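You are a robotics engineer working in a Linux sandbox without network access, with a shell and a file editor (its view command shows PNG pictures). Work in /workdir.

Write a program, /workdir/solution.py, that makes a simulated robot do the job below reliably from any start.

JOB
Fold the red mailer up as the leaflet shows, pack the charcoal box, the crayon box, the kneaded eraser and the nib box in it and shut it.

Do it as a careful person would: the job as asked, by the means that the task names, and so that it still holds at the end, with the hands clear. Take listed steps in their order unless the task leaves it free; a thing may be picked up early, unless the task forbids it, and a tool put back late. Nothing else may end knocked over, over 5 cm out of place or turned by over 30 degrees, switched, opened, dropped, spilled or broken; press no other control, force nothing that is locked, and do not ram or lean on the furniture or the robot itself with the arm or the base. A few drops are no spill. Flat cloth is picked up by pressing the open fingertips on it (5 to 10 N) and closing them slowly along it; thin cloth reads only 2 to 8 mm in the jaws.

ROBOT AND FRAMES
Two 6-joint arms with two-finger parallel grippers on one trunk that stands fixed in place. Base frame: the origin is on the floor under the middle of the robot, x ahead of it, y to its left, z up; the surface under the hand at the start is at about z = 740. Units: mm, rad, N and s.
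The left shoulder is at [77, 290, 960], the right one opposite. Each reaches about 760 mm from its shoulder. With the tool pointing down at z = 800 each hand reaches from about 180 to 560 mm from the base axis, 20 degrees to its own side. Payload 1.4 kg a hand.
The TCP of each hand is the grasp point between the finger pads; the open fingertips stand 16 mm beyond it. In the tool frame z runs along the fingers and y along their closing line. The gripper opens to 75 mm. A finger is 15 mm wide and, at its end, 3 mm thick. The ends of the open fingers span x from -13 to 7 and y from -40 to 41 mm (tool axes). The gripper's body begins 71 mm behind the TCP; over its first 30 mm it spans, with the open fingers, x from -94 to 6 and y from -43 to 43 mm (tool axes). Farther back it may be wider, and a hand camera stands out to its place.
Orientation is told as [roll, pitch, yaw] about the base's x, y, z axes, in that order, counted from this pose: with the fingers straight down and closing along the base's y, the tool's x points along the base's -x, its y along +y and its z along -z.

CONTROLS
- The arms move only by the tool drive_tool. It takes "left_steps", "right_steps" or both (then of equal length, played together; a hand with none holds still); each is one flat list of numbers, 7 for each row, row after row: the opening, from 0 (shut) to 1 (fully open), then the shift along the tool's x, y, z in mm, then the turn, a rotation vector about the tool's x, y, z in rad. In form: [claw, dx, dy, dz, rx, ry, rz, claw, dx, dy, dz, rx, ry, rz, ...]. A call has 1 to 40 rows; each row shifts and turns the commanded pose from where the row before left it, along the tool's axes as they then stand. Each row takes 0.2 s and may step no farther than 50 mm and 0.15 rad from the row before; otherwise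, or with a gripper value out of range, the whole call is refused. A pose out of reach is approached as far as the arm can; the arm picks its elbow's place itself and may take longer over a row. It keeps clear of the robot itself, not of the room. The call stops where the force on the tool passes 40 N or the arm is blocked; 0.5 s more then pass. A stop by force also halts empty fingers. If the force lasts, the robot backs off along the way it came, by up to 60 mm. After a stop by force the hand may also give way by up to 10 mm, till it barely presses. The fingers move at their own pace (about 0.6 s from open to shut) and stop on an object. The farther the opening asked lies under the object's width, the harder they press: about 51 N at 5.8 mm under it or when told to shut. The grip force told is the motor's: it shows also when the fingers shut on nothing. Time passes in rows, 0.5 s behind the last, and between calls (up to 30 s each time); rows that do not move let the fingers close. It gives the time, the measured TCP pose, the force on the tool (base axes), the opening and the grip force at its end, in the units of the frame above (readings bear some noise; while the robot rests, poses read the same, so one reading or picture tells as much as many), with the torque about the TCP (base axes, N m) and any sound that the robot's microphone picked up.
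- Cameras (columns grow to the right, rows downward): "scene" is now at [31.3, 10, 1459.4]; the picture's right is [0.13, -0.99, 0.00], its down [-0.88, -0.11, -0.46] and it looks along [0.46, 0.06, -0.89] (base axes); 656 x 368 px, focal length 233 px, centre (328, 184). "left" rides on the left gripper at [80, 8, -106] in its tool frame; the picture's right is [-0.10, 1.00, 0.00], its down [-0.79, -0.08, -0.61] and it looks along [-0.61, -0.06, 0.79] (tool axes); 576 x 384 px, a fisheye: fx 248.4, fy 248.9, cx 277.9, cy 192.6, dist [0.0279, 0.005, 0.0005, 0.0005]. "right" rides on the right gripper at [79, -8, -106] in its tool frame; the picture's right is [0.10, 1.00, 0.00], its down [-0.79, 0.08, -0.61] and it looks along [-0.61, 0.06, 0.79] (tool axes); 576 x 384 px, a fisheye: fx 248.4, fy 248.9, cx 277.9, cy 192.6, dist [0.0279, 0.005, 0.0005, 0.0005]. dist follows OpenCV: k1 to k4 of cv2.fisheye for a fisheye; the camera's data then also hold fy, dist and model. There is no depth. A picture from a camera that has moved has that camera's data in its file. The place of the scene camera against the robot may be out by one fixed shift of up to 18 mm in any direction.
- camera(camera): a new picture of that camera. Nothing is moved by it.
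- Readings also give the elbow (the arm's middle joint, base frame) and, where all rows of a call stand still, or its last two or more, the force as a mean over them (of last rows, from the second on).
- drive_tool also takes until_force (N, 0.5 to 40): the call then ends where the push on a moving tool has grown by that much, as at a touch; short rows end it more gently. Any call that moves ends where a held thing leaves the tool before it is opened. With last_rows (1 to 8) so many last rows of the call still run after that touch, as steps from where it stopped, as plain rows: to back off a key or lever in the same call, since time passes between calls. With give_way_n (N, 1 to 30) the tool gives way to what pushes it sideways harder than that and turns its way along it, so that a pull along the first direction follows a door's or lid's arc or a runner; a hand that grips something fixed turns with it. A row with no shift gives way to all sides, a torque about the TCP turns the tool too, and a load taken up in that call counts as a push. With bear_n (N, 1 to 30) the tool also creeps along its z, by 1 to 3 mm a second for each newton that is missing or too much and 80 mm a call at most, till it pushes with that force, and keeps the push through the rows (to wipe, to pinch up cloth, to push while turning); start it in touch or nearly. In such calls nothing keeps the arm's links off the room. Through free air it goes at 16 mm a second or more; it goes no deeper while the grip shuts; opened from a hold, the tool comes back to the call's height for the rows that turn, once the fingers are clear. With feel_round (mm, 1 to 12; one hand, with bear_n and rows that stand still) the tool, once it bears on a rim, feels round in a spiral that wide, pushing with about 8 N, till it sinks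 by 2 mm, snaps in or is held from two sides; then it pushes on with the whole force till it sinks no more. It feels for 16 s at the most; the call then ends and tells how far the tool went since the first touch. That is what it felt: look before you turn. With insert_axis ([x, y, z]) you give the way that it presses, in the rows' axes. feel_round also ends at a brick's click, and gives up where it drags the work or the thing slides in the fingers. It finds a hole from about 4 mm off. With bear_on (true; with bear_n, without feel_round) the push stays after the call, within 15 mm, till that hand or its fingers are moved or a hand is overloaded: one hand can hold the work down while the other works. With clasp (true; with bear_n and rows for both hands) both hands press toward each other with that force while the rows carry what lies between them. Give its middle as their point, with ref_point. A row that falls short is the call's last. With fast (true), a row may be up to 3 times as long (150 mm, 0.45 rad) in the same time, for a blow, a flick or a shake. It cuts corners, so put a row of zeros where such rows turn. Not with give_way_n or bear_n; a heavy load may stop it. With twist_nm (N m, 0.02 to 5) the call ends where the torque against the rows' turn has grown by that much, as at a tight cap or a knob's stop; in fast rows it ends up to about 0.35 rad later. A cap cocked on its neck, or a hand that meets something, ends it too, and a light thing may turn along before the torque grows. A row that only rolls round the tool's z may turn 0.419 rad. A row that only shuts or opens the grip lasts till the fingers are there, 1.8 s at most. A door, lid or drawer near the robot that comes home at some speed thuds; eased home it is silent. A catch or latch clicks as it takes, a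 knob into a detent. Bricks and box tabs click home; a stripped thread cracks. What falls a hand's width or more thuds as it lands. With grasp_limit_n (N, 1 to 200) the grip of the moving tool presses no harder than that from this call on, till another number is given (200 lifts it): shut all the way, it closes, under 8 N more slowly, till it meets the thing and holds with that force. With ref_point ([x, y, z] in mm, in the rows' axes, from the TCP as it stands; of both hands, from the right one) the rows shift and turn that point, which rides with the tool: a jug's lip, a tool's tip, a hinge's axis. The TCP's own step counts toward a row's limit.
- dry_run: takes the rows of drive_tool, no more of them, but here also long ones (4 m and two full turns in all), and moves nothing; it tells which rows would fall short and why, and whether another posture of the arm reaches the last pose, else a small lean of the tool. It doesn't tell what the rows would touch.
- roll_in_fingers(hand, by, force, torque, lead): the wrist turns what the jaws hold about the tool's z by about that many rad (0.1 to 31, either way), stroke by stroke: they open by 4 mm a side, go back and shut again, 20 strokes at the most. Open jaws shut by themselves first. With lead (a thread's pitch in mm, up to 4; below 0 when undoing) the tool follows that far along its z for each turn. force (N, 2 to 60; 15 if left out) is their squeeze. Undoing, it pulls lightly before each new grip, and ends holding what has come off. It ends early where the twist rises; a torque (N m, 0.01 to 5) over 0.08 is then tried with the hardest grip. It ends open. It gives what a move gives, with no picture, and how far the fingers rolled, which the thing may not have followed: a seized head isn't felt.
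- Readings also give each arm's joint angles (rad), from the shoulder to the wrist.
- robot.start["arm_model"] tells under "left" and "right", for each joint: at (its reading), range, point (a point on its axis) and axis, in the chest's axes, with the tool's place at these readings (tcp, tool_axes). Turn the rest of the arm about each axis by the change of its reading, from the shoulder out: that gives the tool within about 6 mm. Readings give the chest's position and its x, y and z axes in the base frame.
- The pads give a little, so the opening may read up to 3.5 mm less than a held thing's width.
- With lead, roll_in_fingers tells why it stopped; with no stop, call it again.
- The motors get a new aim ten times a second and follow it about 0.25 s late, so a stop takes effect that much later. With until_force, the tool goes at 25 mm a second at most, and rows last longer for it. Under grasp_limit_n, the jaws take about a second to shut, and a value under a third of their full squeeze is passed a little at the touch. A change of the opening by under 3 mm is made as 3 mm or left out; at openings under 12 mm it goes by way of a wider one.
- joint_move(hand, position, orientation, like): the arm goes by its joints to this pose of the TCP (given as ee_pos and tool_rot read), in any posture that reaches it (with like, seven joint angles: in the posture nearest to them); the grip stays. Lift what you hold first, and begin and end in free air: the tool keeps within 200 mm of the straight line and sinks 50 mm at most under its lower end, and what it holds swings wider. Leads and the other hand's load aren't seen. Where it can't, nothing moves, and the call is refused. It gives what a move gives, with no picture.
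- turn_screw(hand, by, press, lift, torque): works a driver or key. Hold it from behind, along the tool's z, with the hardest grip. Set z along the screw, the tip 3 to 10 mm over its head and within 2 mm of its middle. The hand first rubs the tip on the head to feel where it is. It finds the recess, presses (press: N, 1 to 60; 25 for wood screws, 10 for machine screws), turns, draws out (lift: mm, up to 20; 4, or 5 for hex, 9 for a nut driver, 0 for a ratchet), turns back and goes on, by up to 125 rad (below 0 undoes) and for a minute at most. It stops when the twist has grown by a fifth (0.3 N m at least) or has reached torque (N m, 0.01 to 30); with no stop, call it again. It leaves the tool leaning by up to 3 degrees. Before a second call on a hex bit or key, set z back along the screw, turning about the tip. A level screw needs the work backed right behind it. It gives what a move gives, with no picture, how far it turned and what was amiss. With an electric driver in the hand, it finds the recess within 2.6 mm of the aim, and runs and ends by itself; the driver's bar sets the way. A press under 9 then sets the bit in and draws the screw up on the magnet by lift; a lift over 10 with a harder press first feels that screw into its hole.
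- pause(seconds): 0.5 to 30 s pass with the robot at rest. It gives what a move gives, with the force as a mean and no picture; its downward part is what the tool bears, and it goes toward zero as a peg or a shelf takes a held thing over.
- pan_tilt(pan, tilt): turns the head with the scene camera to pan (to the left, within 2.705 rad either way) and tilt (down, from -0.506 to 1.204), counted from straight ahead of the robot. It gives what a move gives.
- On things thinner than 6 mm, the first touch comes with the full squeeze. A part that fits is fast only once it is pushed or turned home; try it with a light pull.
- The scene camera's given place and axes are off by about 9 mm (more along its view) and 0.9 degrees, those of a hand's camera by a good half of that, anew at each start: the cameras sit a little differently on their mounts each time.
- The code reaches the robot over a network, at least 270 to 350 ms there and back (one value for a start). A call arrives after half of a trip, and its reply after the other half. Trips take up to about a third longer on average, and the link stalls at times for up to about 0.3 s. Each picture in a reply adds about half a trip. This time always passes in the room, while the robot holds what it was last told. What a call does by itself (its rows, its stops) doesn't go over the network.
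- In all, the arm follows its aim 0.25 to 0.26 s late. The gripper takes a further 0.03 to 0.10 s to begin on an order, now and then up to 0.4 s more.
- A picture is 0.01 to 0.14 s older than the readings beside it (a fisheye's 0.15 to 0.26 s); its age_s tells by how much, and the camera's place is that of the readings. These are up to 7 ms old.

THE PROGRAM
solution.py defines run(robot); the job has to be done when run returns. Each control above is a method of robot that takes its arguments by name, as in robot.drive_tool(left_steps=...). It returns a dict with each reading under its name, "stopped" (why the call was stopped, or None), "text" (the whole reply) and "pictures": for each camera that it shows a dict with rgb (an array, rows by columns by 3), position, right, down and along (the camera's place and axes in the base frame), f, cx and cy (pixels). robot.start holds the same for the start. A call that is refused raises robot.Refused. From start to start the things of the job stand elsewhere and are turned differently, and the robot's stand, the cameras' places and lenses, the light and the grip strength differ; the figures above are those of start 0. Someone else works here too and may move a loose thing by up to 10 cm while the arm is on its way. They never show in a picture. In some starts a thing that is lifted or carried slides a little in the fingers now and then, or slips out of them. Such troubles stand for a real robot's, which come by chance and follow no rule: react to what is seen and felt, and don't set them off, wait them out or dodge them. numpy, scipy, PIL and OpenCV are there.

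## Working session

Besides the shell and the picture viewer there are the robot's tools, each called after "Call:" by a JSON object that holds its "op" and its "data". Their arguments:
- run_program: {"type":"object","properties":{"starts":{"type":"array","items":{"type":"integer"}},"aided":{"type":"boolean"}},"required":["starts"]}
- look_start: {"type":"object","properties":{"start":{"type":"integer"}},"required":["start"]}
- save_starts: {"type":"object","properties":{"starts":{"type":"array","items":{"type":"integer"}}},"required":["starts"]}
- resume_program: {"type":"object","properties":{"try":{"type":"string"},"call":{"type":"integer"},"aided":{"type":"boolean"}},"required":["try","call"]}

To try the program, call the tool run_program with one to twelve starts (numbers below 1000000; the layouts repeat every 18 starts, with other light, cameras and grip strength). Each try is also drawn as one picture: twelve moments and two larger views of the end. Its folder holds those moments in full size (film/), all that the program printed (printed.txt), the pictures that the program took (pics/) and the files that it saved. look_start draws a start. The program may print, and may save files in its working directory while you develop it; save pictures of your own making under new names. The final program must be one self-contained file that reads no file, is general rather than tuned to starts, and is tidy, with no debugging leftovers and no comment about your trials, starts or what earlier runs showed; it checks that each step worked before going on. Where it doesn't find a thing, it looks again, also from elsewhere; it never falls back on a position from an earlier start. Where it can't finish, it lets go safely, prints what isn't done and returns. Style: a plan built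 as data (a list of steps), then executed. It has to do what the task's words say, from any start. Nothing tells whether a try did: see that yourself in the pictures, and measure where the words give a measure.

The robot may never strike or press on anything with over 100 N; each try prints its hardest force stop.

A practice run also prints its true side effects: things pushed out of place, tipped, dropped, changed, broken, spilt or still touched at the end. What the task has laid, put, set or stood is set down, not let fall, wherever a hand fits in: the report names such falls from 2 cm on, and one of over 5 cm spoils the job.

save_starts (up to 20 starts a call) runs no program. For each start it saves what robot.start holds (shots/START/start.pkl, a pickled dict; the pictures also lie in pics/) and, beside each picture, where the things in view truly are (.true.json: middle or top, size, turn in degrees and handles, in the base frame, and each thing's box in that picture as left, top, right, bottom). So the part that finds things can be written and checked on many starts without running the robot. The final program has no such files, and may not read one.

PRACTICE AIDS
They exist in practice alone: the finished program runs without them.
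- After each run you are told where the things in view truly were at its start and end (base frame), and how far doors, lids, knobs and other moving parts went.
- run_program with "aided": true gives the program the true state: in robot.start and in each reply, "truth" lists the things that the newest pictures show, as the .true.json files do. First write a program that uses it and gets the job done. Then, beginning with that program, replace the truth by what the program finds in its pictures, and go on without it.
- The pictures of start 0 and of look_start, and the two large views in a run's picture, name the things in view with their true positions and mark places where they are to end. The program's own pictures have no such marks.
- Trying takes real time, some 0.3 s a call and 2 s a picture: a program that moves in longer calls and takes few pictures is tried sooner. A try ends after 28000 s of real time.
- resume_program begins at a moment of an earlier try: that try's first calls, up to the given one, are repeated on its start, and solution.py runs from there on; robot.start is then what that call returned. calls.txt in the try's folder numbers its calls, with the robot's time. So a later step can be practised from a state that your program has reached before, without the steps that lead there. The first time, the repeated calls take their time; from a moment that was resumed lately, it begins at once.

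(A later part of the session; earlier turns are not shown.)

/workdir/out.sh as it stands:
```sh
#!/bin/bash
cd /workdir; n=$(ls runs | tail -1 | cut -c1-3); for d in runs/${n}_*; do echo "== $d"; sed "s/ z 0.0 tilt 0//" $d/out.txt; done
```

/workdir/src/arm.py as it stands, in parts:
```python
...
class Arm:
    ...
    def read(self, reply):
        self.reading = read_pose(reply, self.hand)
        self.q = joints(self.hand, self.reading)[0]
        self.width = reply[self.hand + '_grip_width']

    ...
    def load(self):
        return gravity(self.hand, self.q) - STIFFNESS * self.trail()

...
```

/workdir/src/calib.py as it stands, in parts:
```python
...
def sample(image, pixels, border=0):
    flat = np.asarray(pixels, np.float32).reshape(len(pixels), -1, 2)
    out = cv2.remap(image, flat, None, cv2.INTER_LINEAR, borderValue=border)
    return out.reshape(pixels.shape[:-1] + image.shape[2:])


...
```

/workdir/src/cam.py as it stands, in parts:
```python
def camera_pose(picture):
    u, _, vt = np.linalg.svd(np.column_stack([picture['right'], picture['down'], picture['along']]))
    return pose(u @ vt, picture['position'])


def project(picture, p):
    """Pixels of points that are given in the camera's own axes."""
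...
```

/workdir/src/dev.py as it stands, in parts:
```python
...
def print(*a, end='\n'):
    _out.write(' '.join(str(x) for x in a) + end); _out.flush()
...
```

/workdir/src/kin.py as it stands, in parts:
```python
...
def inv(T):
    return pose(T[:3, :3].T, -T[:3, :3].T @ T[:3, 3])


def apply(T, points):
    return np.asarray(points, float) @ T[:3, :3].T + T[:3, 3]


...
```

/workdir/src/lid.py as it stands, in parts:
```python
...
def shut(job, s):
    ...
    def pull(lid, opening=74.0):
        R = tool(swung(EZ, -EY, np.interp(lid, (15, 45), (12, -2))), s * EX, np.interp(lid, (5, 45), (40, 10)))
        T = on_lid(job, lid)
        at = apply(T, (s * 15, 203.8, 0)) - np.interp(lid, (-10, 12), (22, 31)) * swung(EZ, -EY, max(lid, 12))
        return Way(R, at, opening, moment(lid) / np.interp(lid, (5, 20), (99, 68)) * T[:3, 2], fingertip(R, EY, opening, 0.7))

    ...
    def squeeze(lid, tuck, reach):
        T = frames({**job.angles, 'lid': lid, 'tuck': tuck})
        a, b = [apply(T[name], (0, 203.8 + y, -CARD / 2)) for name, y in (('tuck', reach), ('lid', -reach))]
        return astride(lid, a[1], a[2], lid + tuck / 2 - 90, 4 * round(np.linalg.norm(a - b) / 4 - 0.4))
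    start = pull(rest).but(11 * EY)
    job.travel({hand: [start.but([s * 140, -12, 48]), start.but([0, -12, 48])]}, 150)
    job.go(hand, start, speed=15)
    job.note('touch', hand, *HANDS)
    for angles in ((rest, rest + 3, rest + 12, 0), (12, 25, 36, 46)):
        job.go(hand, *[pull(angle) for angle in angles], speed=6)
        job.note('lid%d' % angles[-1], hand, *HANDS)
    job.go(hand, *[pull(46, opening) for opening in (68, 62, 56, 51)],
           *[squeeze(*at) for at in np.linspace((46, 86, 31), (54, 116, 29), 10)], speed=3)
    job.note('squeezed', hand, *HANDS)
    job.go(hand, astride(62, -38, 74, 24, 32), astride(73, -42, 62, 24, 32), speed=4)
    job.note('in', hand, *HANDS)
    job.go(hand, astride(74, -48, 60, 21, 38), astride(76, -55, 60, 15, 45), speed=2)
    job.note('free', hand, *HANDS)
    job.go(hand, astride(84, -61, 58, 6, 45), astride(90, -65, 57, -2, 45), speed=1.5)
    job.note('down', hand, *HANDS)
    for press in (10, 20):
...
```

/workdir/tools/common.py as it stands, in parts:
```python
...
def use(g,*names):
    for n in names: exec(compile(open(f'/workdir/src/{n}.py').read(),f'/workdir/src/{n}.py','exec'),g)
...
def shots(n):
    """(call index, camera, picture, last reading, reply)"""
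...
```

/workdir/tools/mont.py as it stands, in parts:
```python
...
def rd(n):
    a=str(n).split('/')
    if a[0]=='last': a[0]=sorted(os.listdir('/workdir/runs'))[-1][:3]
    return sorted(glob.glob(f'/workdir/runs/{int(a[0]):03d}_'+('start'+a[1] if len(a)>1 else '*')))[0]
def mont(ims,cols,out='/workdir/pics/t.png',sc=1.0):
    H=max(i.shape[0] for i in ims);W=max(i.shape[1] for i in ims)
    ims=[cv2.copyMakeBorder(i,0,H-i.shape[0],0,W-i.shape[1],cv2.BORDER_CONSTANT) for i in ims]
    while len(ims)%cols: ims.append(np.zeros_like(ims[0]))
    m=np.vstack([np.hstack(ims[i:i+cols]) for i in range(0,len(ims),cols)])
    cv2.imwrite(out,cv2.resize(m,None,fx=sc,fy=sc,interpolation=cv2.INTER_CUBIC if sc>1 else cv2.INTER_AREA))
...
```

Call:
{"op": "resume_program", "data": {"try": "070_start1", "call": 346, "aided": true}}

```text
start 1: the program ran to its end; ended at 872 s after 50 calls; force stops 0; side effects: kit crayons was dropped, not set down; crayon box was let fall 8 cm into its place; picture: runs/074_start1/film.png
truly, at the start (base frame, mm): red mailer middle [377.0, 3.0, 741.0], turned -87.0 degrees; charcoal box middle [542.0, 316.0, 748.0], turned -117.0 degrees; red mailer inside top [381.0, 3.0, 743.0], turned -87.0 degrees; crayon box middle [357.0, -305.0, 748.0], turned -44.0 degrees; kneaded eraser middle [378.0, 283.0, 748.0], turned 107.0 degrees; nib box middle [585.0, -254.0, 748.0], turned 97.0 degrees; red mailer right front ear middle [306.0, -118.0, 741.0], turned to -0.0 degrees (shut 90.0, open 0.0); red mailer left front ear middle [295.0, 117.0, 741.0], turned to -0.0 degrees (shut 90.0, open 0.0); red mailer left wall top middle [370.0, 158.0, 741.0], turned to -0.0 degrees (shut 90.0, open 0.0); red mailer left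 inner wall middle [368.0, 187.0, 741.0], turned to 0.0 degrees (shut 90.0, open 0.0); red mailer left outer wall middle [371.0, 128.0, 741.0], turned to -0.0 degrees (shut 90.0, open 0.0); red mailer right outer wall middle [383.0, -122.0, 741.0], turned to -0.0 degrees (shut 90.0, open 0.0); red mailer right wall top middle [384.0, -152.0, 741.0], turned to -0.0 degrees (shut 90.0, open 0.0); red mailer right inner wall middle [386.0, -180.0, 741.0], turned to 0.0 degrees (shut 90.0, open 0.0); red mailer front wall middle [299.0, -1.0, 741.0], turned to 0.0 degrees (shut 90.0, open 0.0); red mailer left back ear middle [448.0, 124.0, 741.0], turned to 0.0 degrees (shut 90.0, open 0.0)
truly, at the end (base frame, mm): crayon box middle [379.0, -143.0, 748.0], turned -2.0 degrees; red mailer right wall top middle [384.0, -100.0, 794.0], turned to 93.9 degrees (shut 90.0, open 0.0); red mailer left wall top middle [404.0, 90.0, 794.0], turned to 94.9 degrees (shut 90.0, open 0.0); red mailer right outer wall middle [383.0, -103.0, 768.0], turned to 89.5 degrees (shut 90.0, open 0.0); red mailer left outer wall middle [404.0, 93.0, 768.0], turned to 89.5 degrees (shut 90.0, open 0.0); red mailer right inner wall middle [384.0, -96.0, 768.0], turned to 85.3 degrees (shut 90.0, open 0.0); red mailer right lid wing middle [385.0, -92.0, 773.0], turned to 88.8 degrees (shut 90.0, open 0.0); red mailer left inner wall middle [403.0, 86.0, 768.0], turned to 84.3 degrees (shut 90.0, open 0.0); red mailer left lid wing middle [403.0, 81.0, 773.0], turned to 91.8 degrees (shut 90.0, open 0.0); red mailer lid middle [394.0, -5.0, 792.0], turned to 91.3 degrees (shut 90.0, open 0.0); red mailer front wall middle [342.0, 1.0, 768.0], turned to 89.3 degrees (shut 90.0, open 0.0); red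 mailer tuck flap middle [345.0, 0.0, 767.0], turned to 88.2 degrees (shut 90.0, open 0.0); red mailer back wall middle [444.0, -10.0, 768.0], turned to 91.2 degrees (shut 90.0, open 0.0); straight arm middle [489.0, -621.0, 747.0], turned -84.0 degrees; bent leg middle [359.0, -683.0, 751.0], turned -95.0 degrees
truly, parts that move: red mailer right front ear turns from 90 (shut) to 0 (open) degrees: -0 at the start, -0 to 89.4 on the way, 89.4 at the end; red mailer left front ear turns from 90 (shut) to 0 (open) degrees: -0 at the start, -0 to 89.4 on the way, 89.4 at the end; red mailer left wall top turns from 90 (shut) to 0 (open) degrees: -0 at the start, -0 to 95 on the way, 94.9 at the end; red mailer left inner wall turns from 90 (shut) to 0 (open) degrees: 0 at the start, 0 to 96.2 on the way, 84.3 at the end; red mailer left outer wall turns from 90 (shut) to 0 (open) degrees: -0 at the start, -0 to 89.5 on the way, 89.5 at the end; red mailer right outer wall turns from 90 (shut) to 0 (open) degrees: -0 at the start, -0 to 89.5 on the way, 89.5 at the end; red mailer right wall top turns from 90 (shut) to 0 (open) degrees: -0 at the start, -0 to 93.9 on the way, 93.9 at the end; red mailer right inner wall turns from 90 (shut) to 0 (open) degrees: 0 at the start, 0 to 85.3 on the way, 85.3 at the end
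```

```bash
cd /workdir && ./out.sh | cut -c1-200
```

```text
== runs/074_start1
350 look  | box [ 0. -5. -1.] {}
353 sync l [-296.7  -69.8  158.9] goal [-297.   -69.3  160. ] F [-0.1  0.1  0.1] w 75.1  | box [ 0.  0. -0.] {}
354 sync r [303.1 -65.9 159.8] goal [303. -66. 160.] F [-0.1 -0.  -0.5] w 75.1  | box [ 0.  0. -0.] {}
357 hold l [-95.3 -29.1  54.8] goal [-95.5 -30.   56. ] F [ -1.3  -1.  -16.2] w 0.0  | box [ 0.  0. -0.] z 1.0 tilt 0 {'top L': 91.4, 'inner L': 87.9}
360 touch r [ 15.8 120.1 113.3] goal [ 15.  122.1 116.1] F [0.  0.  0.3] w 75.1  | box [ 0.  0. -0.] z 1.0 tilt 0 {'top L': 94.3, 'inner L': 85.0}
363 lid0 r [ 14.7  59.5 129.2] goal [ 15.   60.6 128.1] F [-0.4 -1.1 -0.8] w 75.1  | box [ 0.  0. -0.] z 1.0 tilt 0 {'lid': -3.1}
366 lid46 r [ 17.    3.5 103.3] goal [ 15.    5.2 103.9] F [-0.  -2.4 -1.6] w 75.1  | box [ 0. -1. -0.] {'lid': 42.5}
369 squeezed r [ 15.9 -44.4  81.5] goal [ 15.  -34.1  85.7] F [-0.   1.1 -3.1] w 31.4  | box [  2. -10.  -5.] {'tuck': 127.3, 'lid': 53.4}
372 in r [ 16.8 -50.8  62.4] goal [ 15. -42.  62.] F [-0.5  2.1 -6.7] w 31.4  | box [  2. -10.  -5.] {'tuck': 124.5, 'lid': 70.6}
375 free r [ 15.6 -59.9  60.6] goal [ 15. -55.  60.] F [-0.   0.7 -4.4] w 45.1  | box [ 2. -9. -5.] {'tuck': 102.5, 'lid': 72.2}
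378 down r [ 14.9 -63.   60.7] goal [ 15. -65.  57.] F [-0.2 -0.3 -4.2] w 45.1  | box [ 2. -9. -5.] {'tuck': 94.2, 'lid': 85.0}
381 press r [ 15.  -63.1  54.9] goal [ 15. -65.  57.] F [-0.  -0.3 -9.4] w 45.1  | box [ 2. -9. -5.] {'tuck': 88.0, 'lid': 91.5}
384 press r [ 14.8 -63.   55.3] goal [ 15. -65.  57.] F [ -0.1  -0.2 -19.5] w 45.1  | box [ 2. -9. -5.] {}
389 look  | box [ 2. -9. -5.] z 1.0 tilt 0 {'back': 91.2}
393 look  | box [0. 0. 0.] z 1.0 tilt 0 {}
```

```bash
cd /workdir; python - <<'E'
s=open('src/lid.py').read()
s=s.replace("(12, 25, 36, 46))","(12, 25, 38, 51))").replace("pull(46, opening) for opening in (68, 62, 56, 51)","pull(51, opening) for opening in (68, 62, 56, 52)").replace("(46, 86, 31), (54, 116, 29)","(49, 84, 32), (55, 118, 30)")
open('src/lid.py','w').write(s)
E
ls -ld --time-style=full-iso runs/06[7-9]* runs/07* | awk '{print $7,$9}'; ls runs | grep -v start1$; cat src/exp2.py; cat tools/layouts.py | head -40
```

```text
06:55:33.233384560 runs/067_start1
07:00:41.681397570 runs/068_start1
07:03:28.621404611 runs/069_start1
07:13:37.801430305 runs/070_start1
07:24:15.225457191 runs/071_start1
07:27:17.341464872 runs/072_start1
07:30:10.553472178 runs/073_start1
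07:32:58.353479256 runs/074_start1
016_start2
016_start9
def aim(z,x):
    z=unit(z); y=unit(np.cross(z,x)); return np.column_stack([np.cross(y,z),y,z])
def run(robot):
    robot=Logged(robot)
    try: main(robot)
    finally: robot.dump()
def main(robot):
    s=robot.start
    cur={h:read_pose(s,h) for h in HANDS}
    def go(h,T,g=1,**kw):
        A=cur[h]; rv=rotvec(A[:3,:3].T@T[:3,:3]); d=T[:3,3]-A[:3,3]
        n=int(max(np.linalg.norm(d)/30,np.linalg.norm(rv)/0.12))+1
        rows=[];Rc=A[:3,:3]
        for i in range(n):
            rows+= [g,*(Rc.T@d/n),*(rv/n)]
            Rc=Rc@turn(rv/n)
        r=robot.drive_tool(**{h+'_steps':[float(x) for x in rows]},**kw)
        cur[h]=T; M=read_pose(r,h); robot.note('cmd',h,T)
        if r['stopped']: print('go',h,T[:3,3].round(),(M[:3,3]-T[:3,3]).round(1),(joints(h,M)[0]-joints(h,T)[0]).round(3),r[h+'_force'],r['stopped'],r['time_s'])
        return r

    def show(L,g,views):
        go('left',L,g=g)
        for V in views:
            print(joints('right',V)[1],joints('left',L)[1])
            go('right',V,g=1); robot.camera(camera='right')
    def view(target,look,dist,x):
        # camera looks along `look`
        mount=inv(read_pose(s,'right'))@camera_pose(s['pictures']['right'])
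        z=unit(look); dn=unit(np.array(x)-z*(z@x)); C=pose(np.column_stack([np.cross(dn,z),dn,z])@turn([-.3,0,0]),np.array(target)-z*dist)
        return C@inv(mount)
    V=view([380,100,860],[0.0,1,-0.25],260,[0,0,1])
    go('right',pose(DOWN,[330,-250,950]))
    show(pose(DOWN,[350,100,790]),0,[V])
    show(pose(DOWN,[350,100,790]),1,[V])
    show(pose(turn(-1.57*EZ)@DOWN,[380,140,790]),1,[V])
    show(pose(turn(-1.57*EZ)@DOWN,[380,140,790]),0,[V])
    show(pose(turn(1.4*EZ)@DOWN,[370,70,790]),0,[V])
    show(pose(turn(1.4*EZ)@DOWN,[370,70,790]),1,[V])
    show(pose(turn(.7*EZ)@DOWN,[360,70,790]),1,[V])
    show(pose(turn(-.7*EZ)@DOWN,[360,110,790]),1,[V])
    robot.camera(camera='scene')
L=[(362,-55,70),(377,3,-87),(465,150,-43),(354,-79,-129),(486,-78,139),(476,15,-107),(442,-68,85),(399,-32,93),(409,67,111),(460,33,-61),(431,23,-73),(428,-80,-77),(432,-74,-63),(410,-9,-172),(431,-78,-97),(316,-28,-79),(329,-65,-67),(464,122,-80)]
foot=[640,725,710,655,780,705,700,710,620,800,710,730,680,680,680,600,670,655]
```

View /workdir/runs/074_start1/film.png

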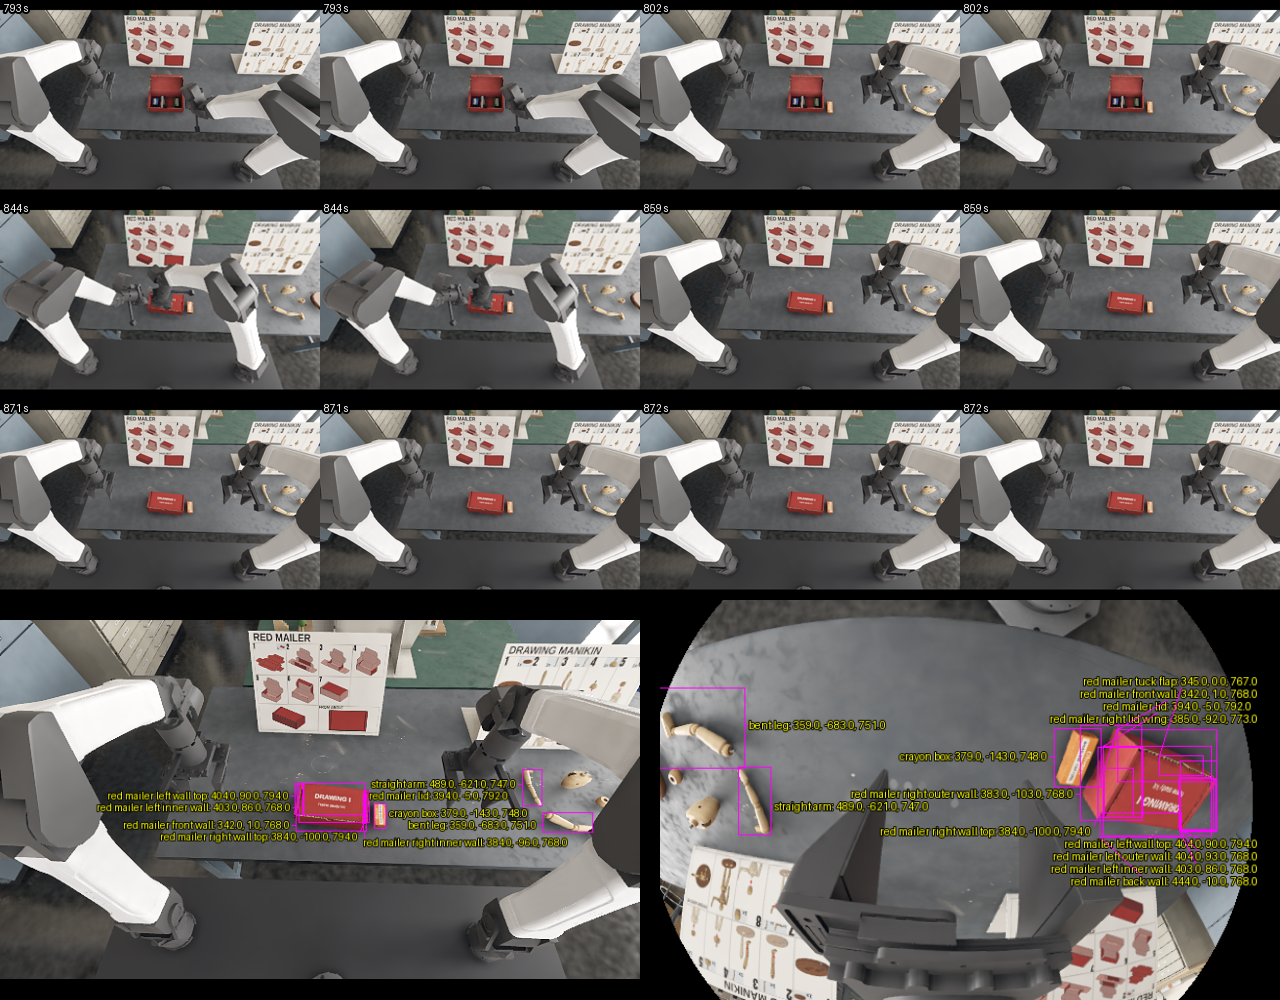

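```bash
cd /workdir && python - <<'E'
import pickle
for run in ('065','070','063'):
    log,_=pickle.load(open(f'runs/{run}_start1/log.pkl','rb'))
    on=0
    for i,(n,k,r) in enumerate(log):
        if k.get('grasp_limit_n')==6: on=6;h=[x[:-6] for x in k if x.endswith('_steps')][0];print('\n',run,h,end=' ')
        if on and 'time_s' in r:
            on-=1;print('| t%.0f w%.1f f%.1f z%.0f%s'%(r['time_s'],r[h+'_grip_width'],r[h+'_grasp_force'],r[h+'_ee_pos'][2]-740,' STOP '+r['stopped'][:22]+'/%d'%(len(k[h+'_steps'])/7) if r['stopped'] else ''),end=' ')
E
```

```text
 065 left | t647 w31.1 f5.4 z18 | t648 w31.1 f6.1 z40 | t650 w31.1 f5.6 z46 | t652 w31.1 f5.1 z86 | t655 w31.1 f5.2 z35 | t657 w31.1 f5.4 z22 
 065 right | t677 w25.5 f6.7 z9 | t678 w25.5 f6.2 z34 | t681 w25.5 f6.8 z45 | t684 w0.0 f40.9 z84 STOP stopped in row 6 (righ/6 | t687 w0.0 f41.3 z34 | t689 w0.0 f40.9 z18 
 065 left | t710 w31.4 f6.8 z15 | t711 w31.4 f6.8 z36 | t715 w31.4 f6.8 z46 | t717 w31.4 f6.5 z85 | t720 w31.4 f6.8 z35 | t722 w31.4 f6.8 z24 
 065 right | t742 w30.0 f6.3 z8 | t743 w30.0 f5.7 z30 | t746 w30.0 f5.7 z38 | t748 w30.0 f5.9 z80 | t751 w30.0 f5.6 z29 | t753 w30.0 f6.5 z18 
 070 left | t681 w31.1 f6.7 z18 | t683 w31.1 f6.5 z40 | t685 w31.1 f6.7 z47 | t687 w31.1 f7.0 z86 | t690 w31.1 f6.2 z36 | t691 w31.1 f6.7 z22 
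 070 right | t712 w25.5 f8.0 z10 | t713 w25.5 f8.8 z32 | t716 w25.5 f8.7 z45 | t718 w25.5 f8.2 z85 | t721 w25.5 f8.7 z34 | t723 w25.5 f8.4 z19 
 070 left | t744 w31.4 f8.1 z15 | t745 w31.4 f7.9 z36 | t748 w31.4 f7.5 z46 | t751 w31.4 f7.4 z85 | t754 w31.4 f7.9 z35 | t756 w31.4 f8.0 z21 
 070 right | t776 w30.0 f5.7 z7 | t777 w30.0 f6.2 z31 | t780 w13.7 f0.1 z40 STOP stopped in row 9 (righ/10 | t781 w0.0 f17.8 z40 | t783 w0.0 f17.5 z82 | t786 w0.0 f17.5 z32 
 063 left | t632 w31.1 f5.1 z18 | t633 w31.1 f4.9 z41 | t635 w31.1 f4.8 z46 | t637 w31.1 f4.7 z86 | t640 w31.1 f4.7 z36 | t642 w31.1 f4.6 z22 
 063 right | t662 w25.5 f7.9 z9 | t663 w25.5 f7.9 z31 | t666 w25.5 f7.7 z43 | t668 w25.5 f7.7 z83 | t671 w25.5 f7.3 z32 | t673 w25.5 f8.3 z19 
 063 left | t694 w31.4 f7.1 z15 | t695 w31.4 f6.4 z37 | t699 w31.4 f6.9 z45 | t701 w31.4 f6.6 z85 | t704 w31.4 f6.4 z35 | t706 w31.4 f6.7 z20 
 063 right | t725 w29.6 f9.6 z7 | t727 w29.6 f9.7 z30 | t730 w29.6 f10.0 z38 | t732 w29.6 f9.5 z79 | t735 w29.6 f9.9 z29 | t737 w29.6 f9.4 z16 
```

```bash
cd /workdir && grep -h "over\|box \[" runs/065*/out.txt | grep -v "|" ; grep -h "over" runs/065*/out.txt | cut -c1-12; python - <<'E'
import sys;sys.path.insert(0,'/workdir/tools')
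from common import *
import re
ims=[]
for run in (65,70):
    S=shots(run);ks=[int(l[:3])-196 for l in open(rd(run)+'/out.txt') if ' over ' in l]
    ims+=[s[2]['rgb'][::-1,::-1,::-1][100:384,130:450] for s in S if s[0]-1 in ks]
mont(ims,4,sc=1)
E
```

```text
nib box [159. -31.  75.]
charcoal box [-17.   6. -91.]
crayon box [27.  5. 91.]
271 over l [
288 over r [
305 over l [
322 over r [
```

View /workdir/pics/t.png

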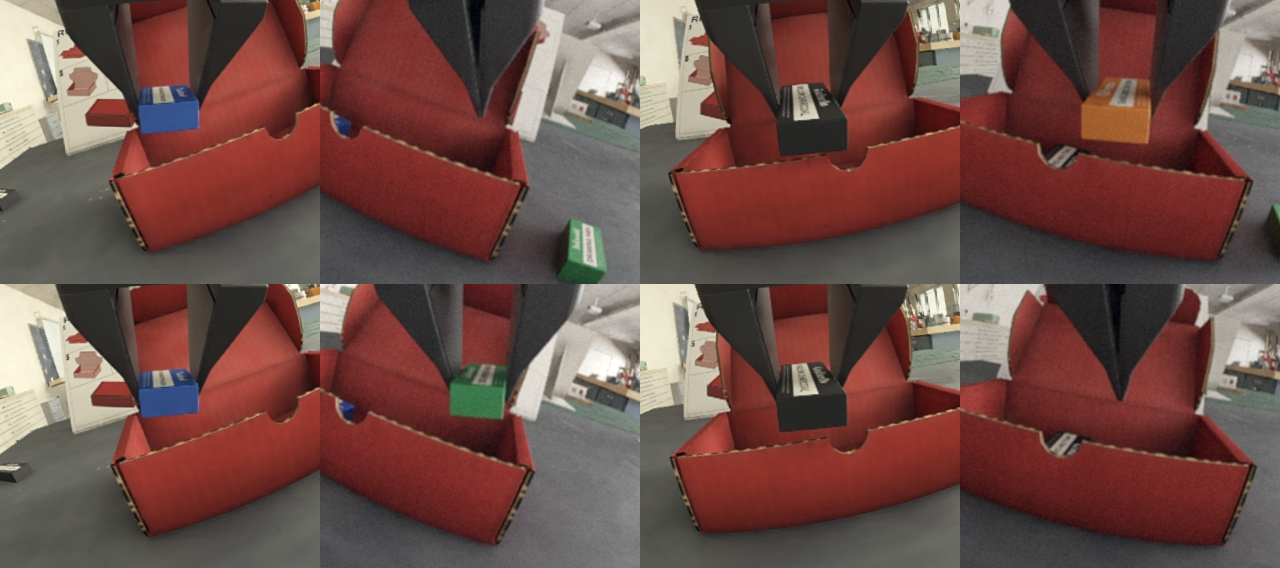

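```bash
cd /workdir && cat > /tmp/a.py <<'E'
import sys;sys.path.insert(0,'/workdir/tools')
from common import *
use(globals(),'kin','cam','model','calib')
ims=[]
for k in range(18):
    s=pickle.load(open(f'shots/{k}/start.pkl','rb'));p=s['pictures']['scene']
    if k==0: print({a:b for a,b in s['pictures']['left'].items() if a!='rgb'},[a for a in s])
    X,Y=np.meshgrid(np.arange(950,200,-4.),np.arange(480,-520,-4.),indexing='ij')
    im=sample(p['rgb'],project(p,apply(inv(camera_pose(p)),np.dstack([X,Y,X*0+740]))))[:,:,::-1].copy()
    cv2.putText(im,str(k),(2,14),0,.5,(0,255,255),2);ims.append(im)
mont(ims,6)
E
python /tmp/a.py
```

```text
{'position': array([ 231.8,  130.2, 1095.3]), 'right': array([ 0.1 ,  0.99, -0.  ]), 'down': array([ 0.79, -0.08,  0.61]), 'along': array([ 0.61, -0.06, -0.79]), 'f': 248.4, 'cx': 277.9, 'cy': 192.6, 'fy': 248.9, 'dist': array([0.03, 0.01, 0.  , 0.  ]), 'model': 'fisheye', 'age_s': 0.197} ['stopped', 'text', 'time_s', 'left_ee_pos', 'left_tool_rot', 'left_force', 'left_moment', 'left_grip_width', 'left_grasp_force', 'left_joint angles', 'left_elbow', 'right_ee_pos', 'right_tool_rot', 'right_force', 'right_moment', 'right_grip_width', 'right_grasp_force', 'right_joint angles', 'right_elbow', 'chest position', 'chest axes', 'head pan, tilt', 'pictures', 'arm_model']
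```

View /workdir/pics/t.png

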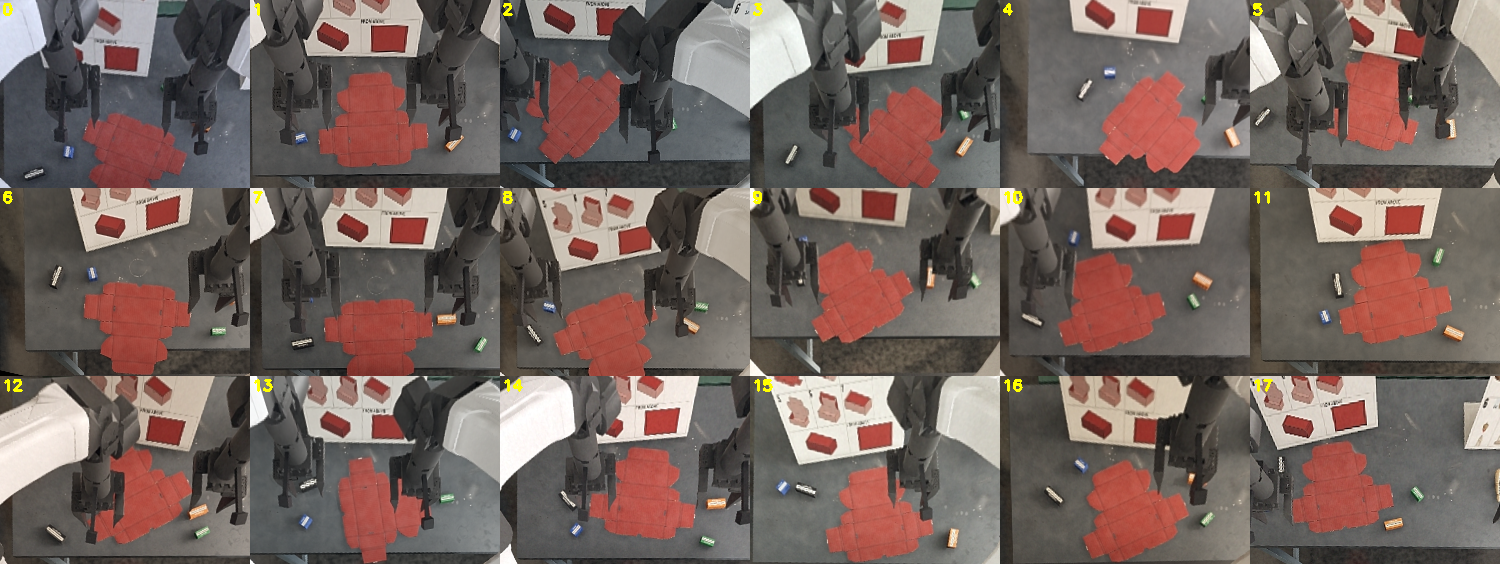

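```bash
cd /workdir && cat > /tmp/a.py <<'E'
import sys;sys.path.insert(0,'/workdir/tools')
from common import *
for k in range(18):
    s=pickle.load(open(f'shots/{k}/start.pkl','rb'))
    print(k,np.round(s['left_ee_pos']),np.round(s['right_ee_pos']),np.abs(np.r_[s['left_tool_rot'],s['right_tool_rot']]).max(),s['head pan, tilt'],end=' ; ' if k%2==0 else '\n')
print(list(s['pictures']['left']['right']),s['left_tool_rot'])
E
python /tmp/a.py; cat tools/mock.py | sed -n 14,50p; grep -n "def slabs" -A8 tools/view.py
```

```text
0 [310. 121. 989.] [ 291. -162.  975.] 0.007 [0.129, 1.091] ; 1 [294. 161. 985.] [ 302. -136.  988.] 0.011 [0.037, 1.049]
2 [316. 236. 993.] [267. -58. 976.] 0.009 [0.22, 1.0] ; 3 [ 263.   71. 1012.] [ 313. -238.  953.] 0.009 [0.08, 1.047]
4 [295. 418. 951.] [ 313. -242. 1022.] 0.009 [-0.105, 0.967] ; 5 [ 252.  103. 1020.] [ 305. -134. 1008.] 0.011 [-0.134, 0.937]
6 [365. 465. 952.] [ 315. -234.  973.] 0.016 [-0.223, 0.934] ; 7 [308. 126. 990.] [ 342. -195.  952.] 0.009 [0.005, 1.091]
8 [328. 221. 953.] [ 313. -110.  953.] 0.01 [0.253, 1.096] ; 9 [345. 189. 952.] [ 354. -177.  953.] 0.012 [0.009, 1.147]
10 [355. 176. 952.] [ 262. -467. 1006.] 0.012 [0.236, 1.087] ; 11 [284. 432. 974.] [ 238. -489.  978.] 0.012 [0.222, 1.148]
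12 [270.  46. 952.] [ 316. -234.  951.] 0.009 [0.061, 1.066] ; 13 [354. 170. 953.] [ 307. -131.  953.] 0.01 [0.168, 1.004]
14 [326.  75. 953.] [ 312. -239.  994.] 0.009 [-0.077, 1.101] ; 15 [ 263.  468. 1021.] [ 314. -106.  952.] 0.014 [-0.11, 1.033]
16 [286. 430. 950.] [ 296. -151. 1023.] 0.009 [-0.302, 1.094] ; 17 [289. 270. 952.] [ 296. -405.  950.] 0.009 [0.073, 1.012]
[np.float64(0.097), np.float64(0.9953), np.float64(0.0073)] [0.009, -0.002, 0.0]
    for k in np.argsort(g.ravel()):
        i,j=divmod(k,len(PB))
        if g[i,j]>=best[0]: break
        d=cdist(PA[i],PB[j],1e9)
        if d<best[0]: best=(d,i,j)
    return best
STAND=np.array([(x,y,z) for x in(-150,150) for y in(-450,450) for z in(850,895)],float)
class Mock:
    Refused=RuntimeError
    def __init__(s,g,start):
        s.g=g;s.start=pickle.load(open(f'/workdir/shots/{start}/start.pkl','rb'));s.x=None;s.n=0;s.log=[0]
2:def slabs(g,B,angles):
3-    F=g['frames'](angles)
4-    return {n:g['apply'](B@F[n],np.vstack([p[3]+[0,0,1.5],p[3]-[0,0,1.5]])) for n,p in g['PANELS'].items()}
5-def render(parts,az,el,centre,scale=1.2,size=(480,400),label=''):
6-    """parts: list of (points,bgr). z-buffer, orthographic; az = where the viewer stands (deg, base frame)"""
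7-    a,e=np.radians([az,el]);d=-np.array([np.cos(a)*np.cos(e),np.sin(a)*np.cos(e),np.sin(e)])
8-    r=np.array([-np.sin(a),np.cos(a),0]);dn=np.cross(d,r);M=np.array([r,dn,d])
9-    im=np.full((size[1],size[0],3),235,np.uint8);zb=np.full(im.shape[:2],1e9,np.float32);idb=np.zeros(im.shape[:2],np.int32)
10-    for k,(P,c) in enumerate(parts):
```

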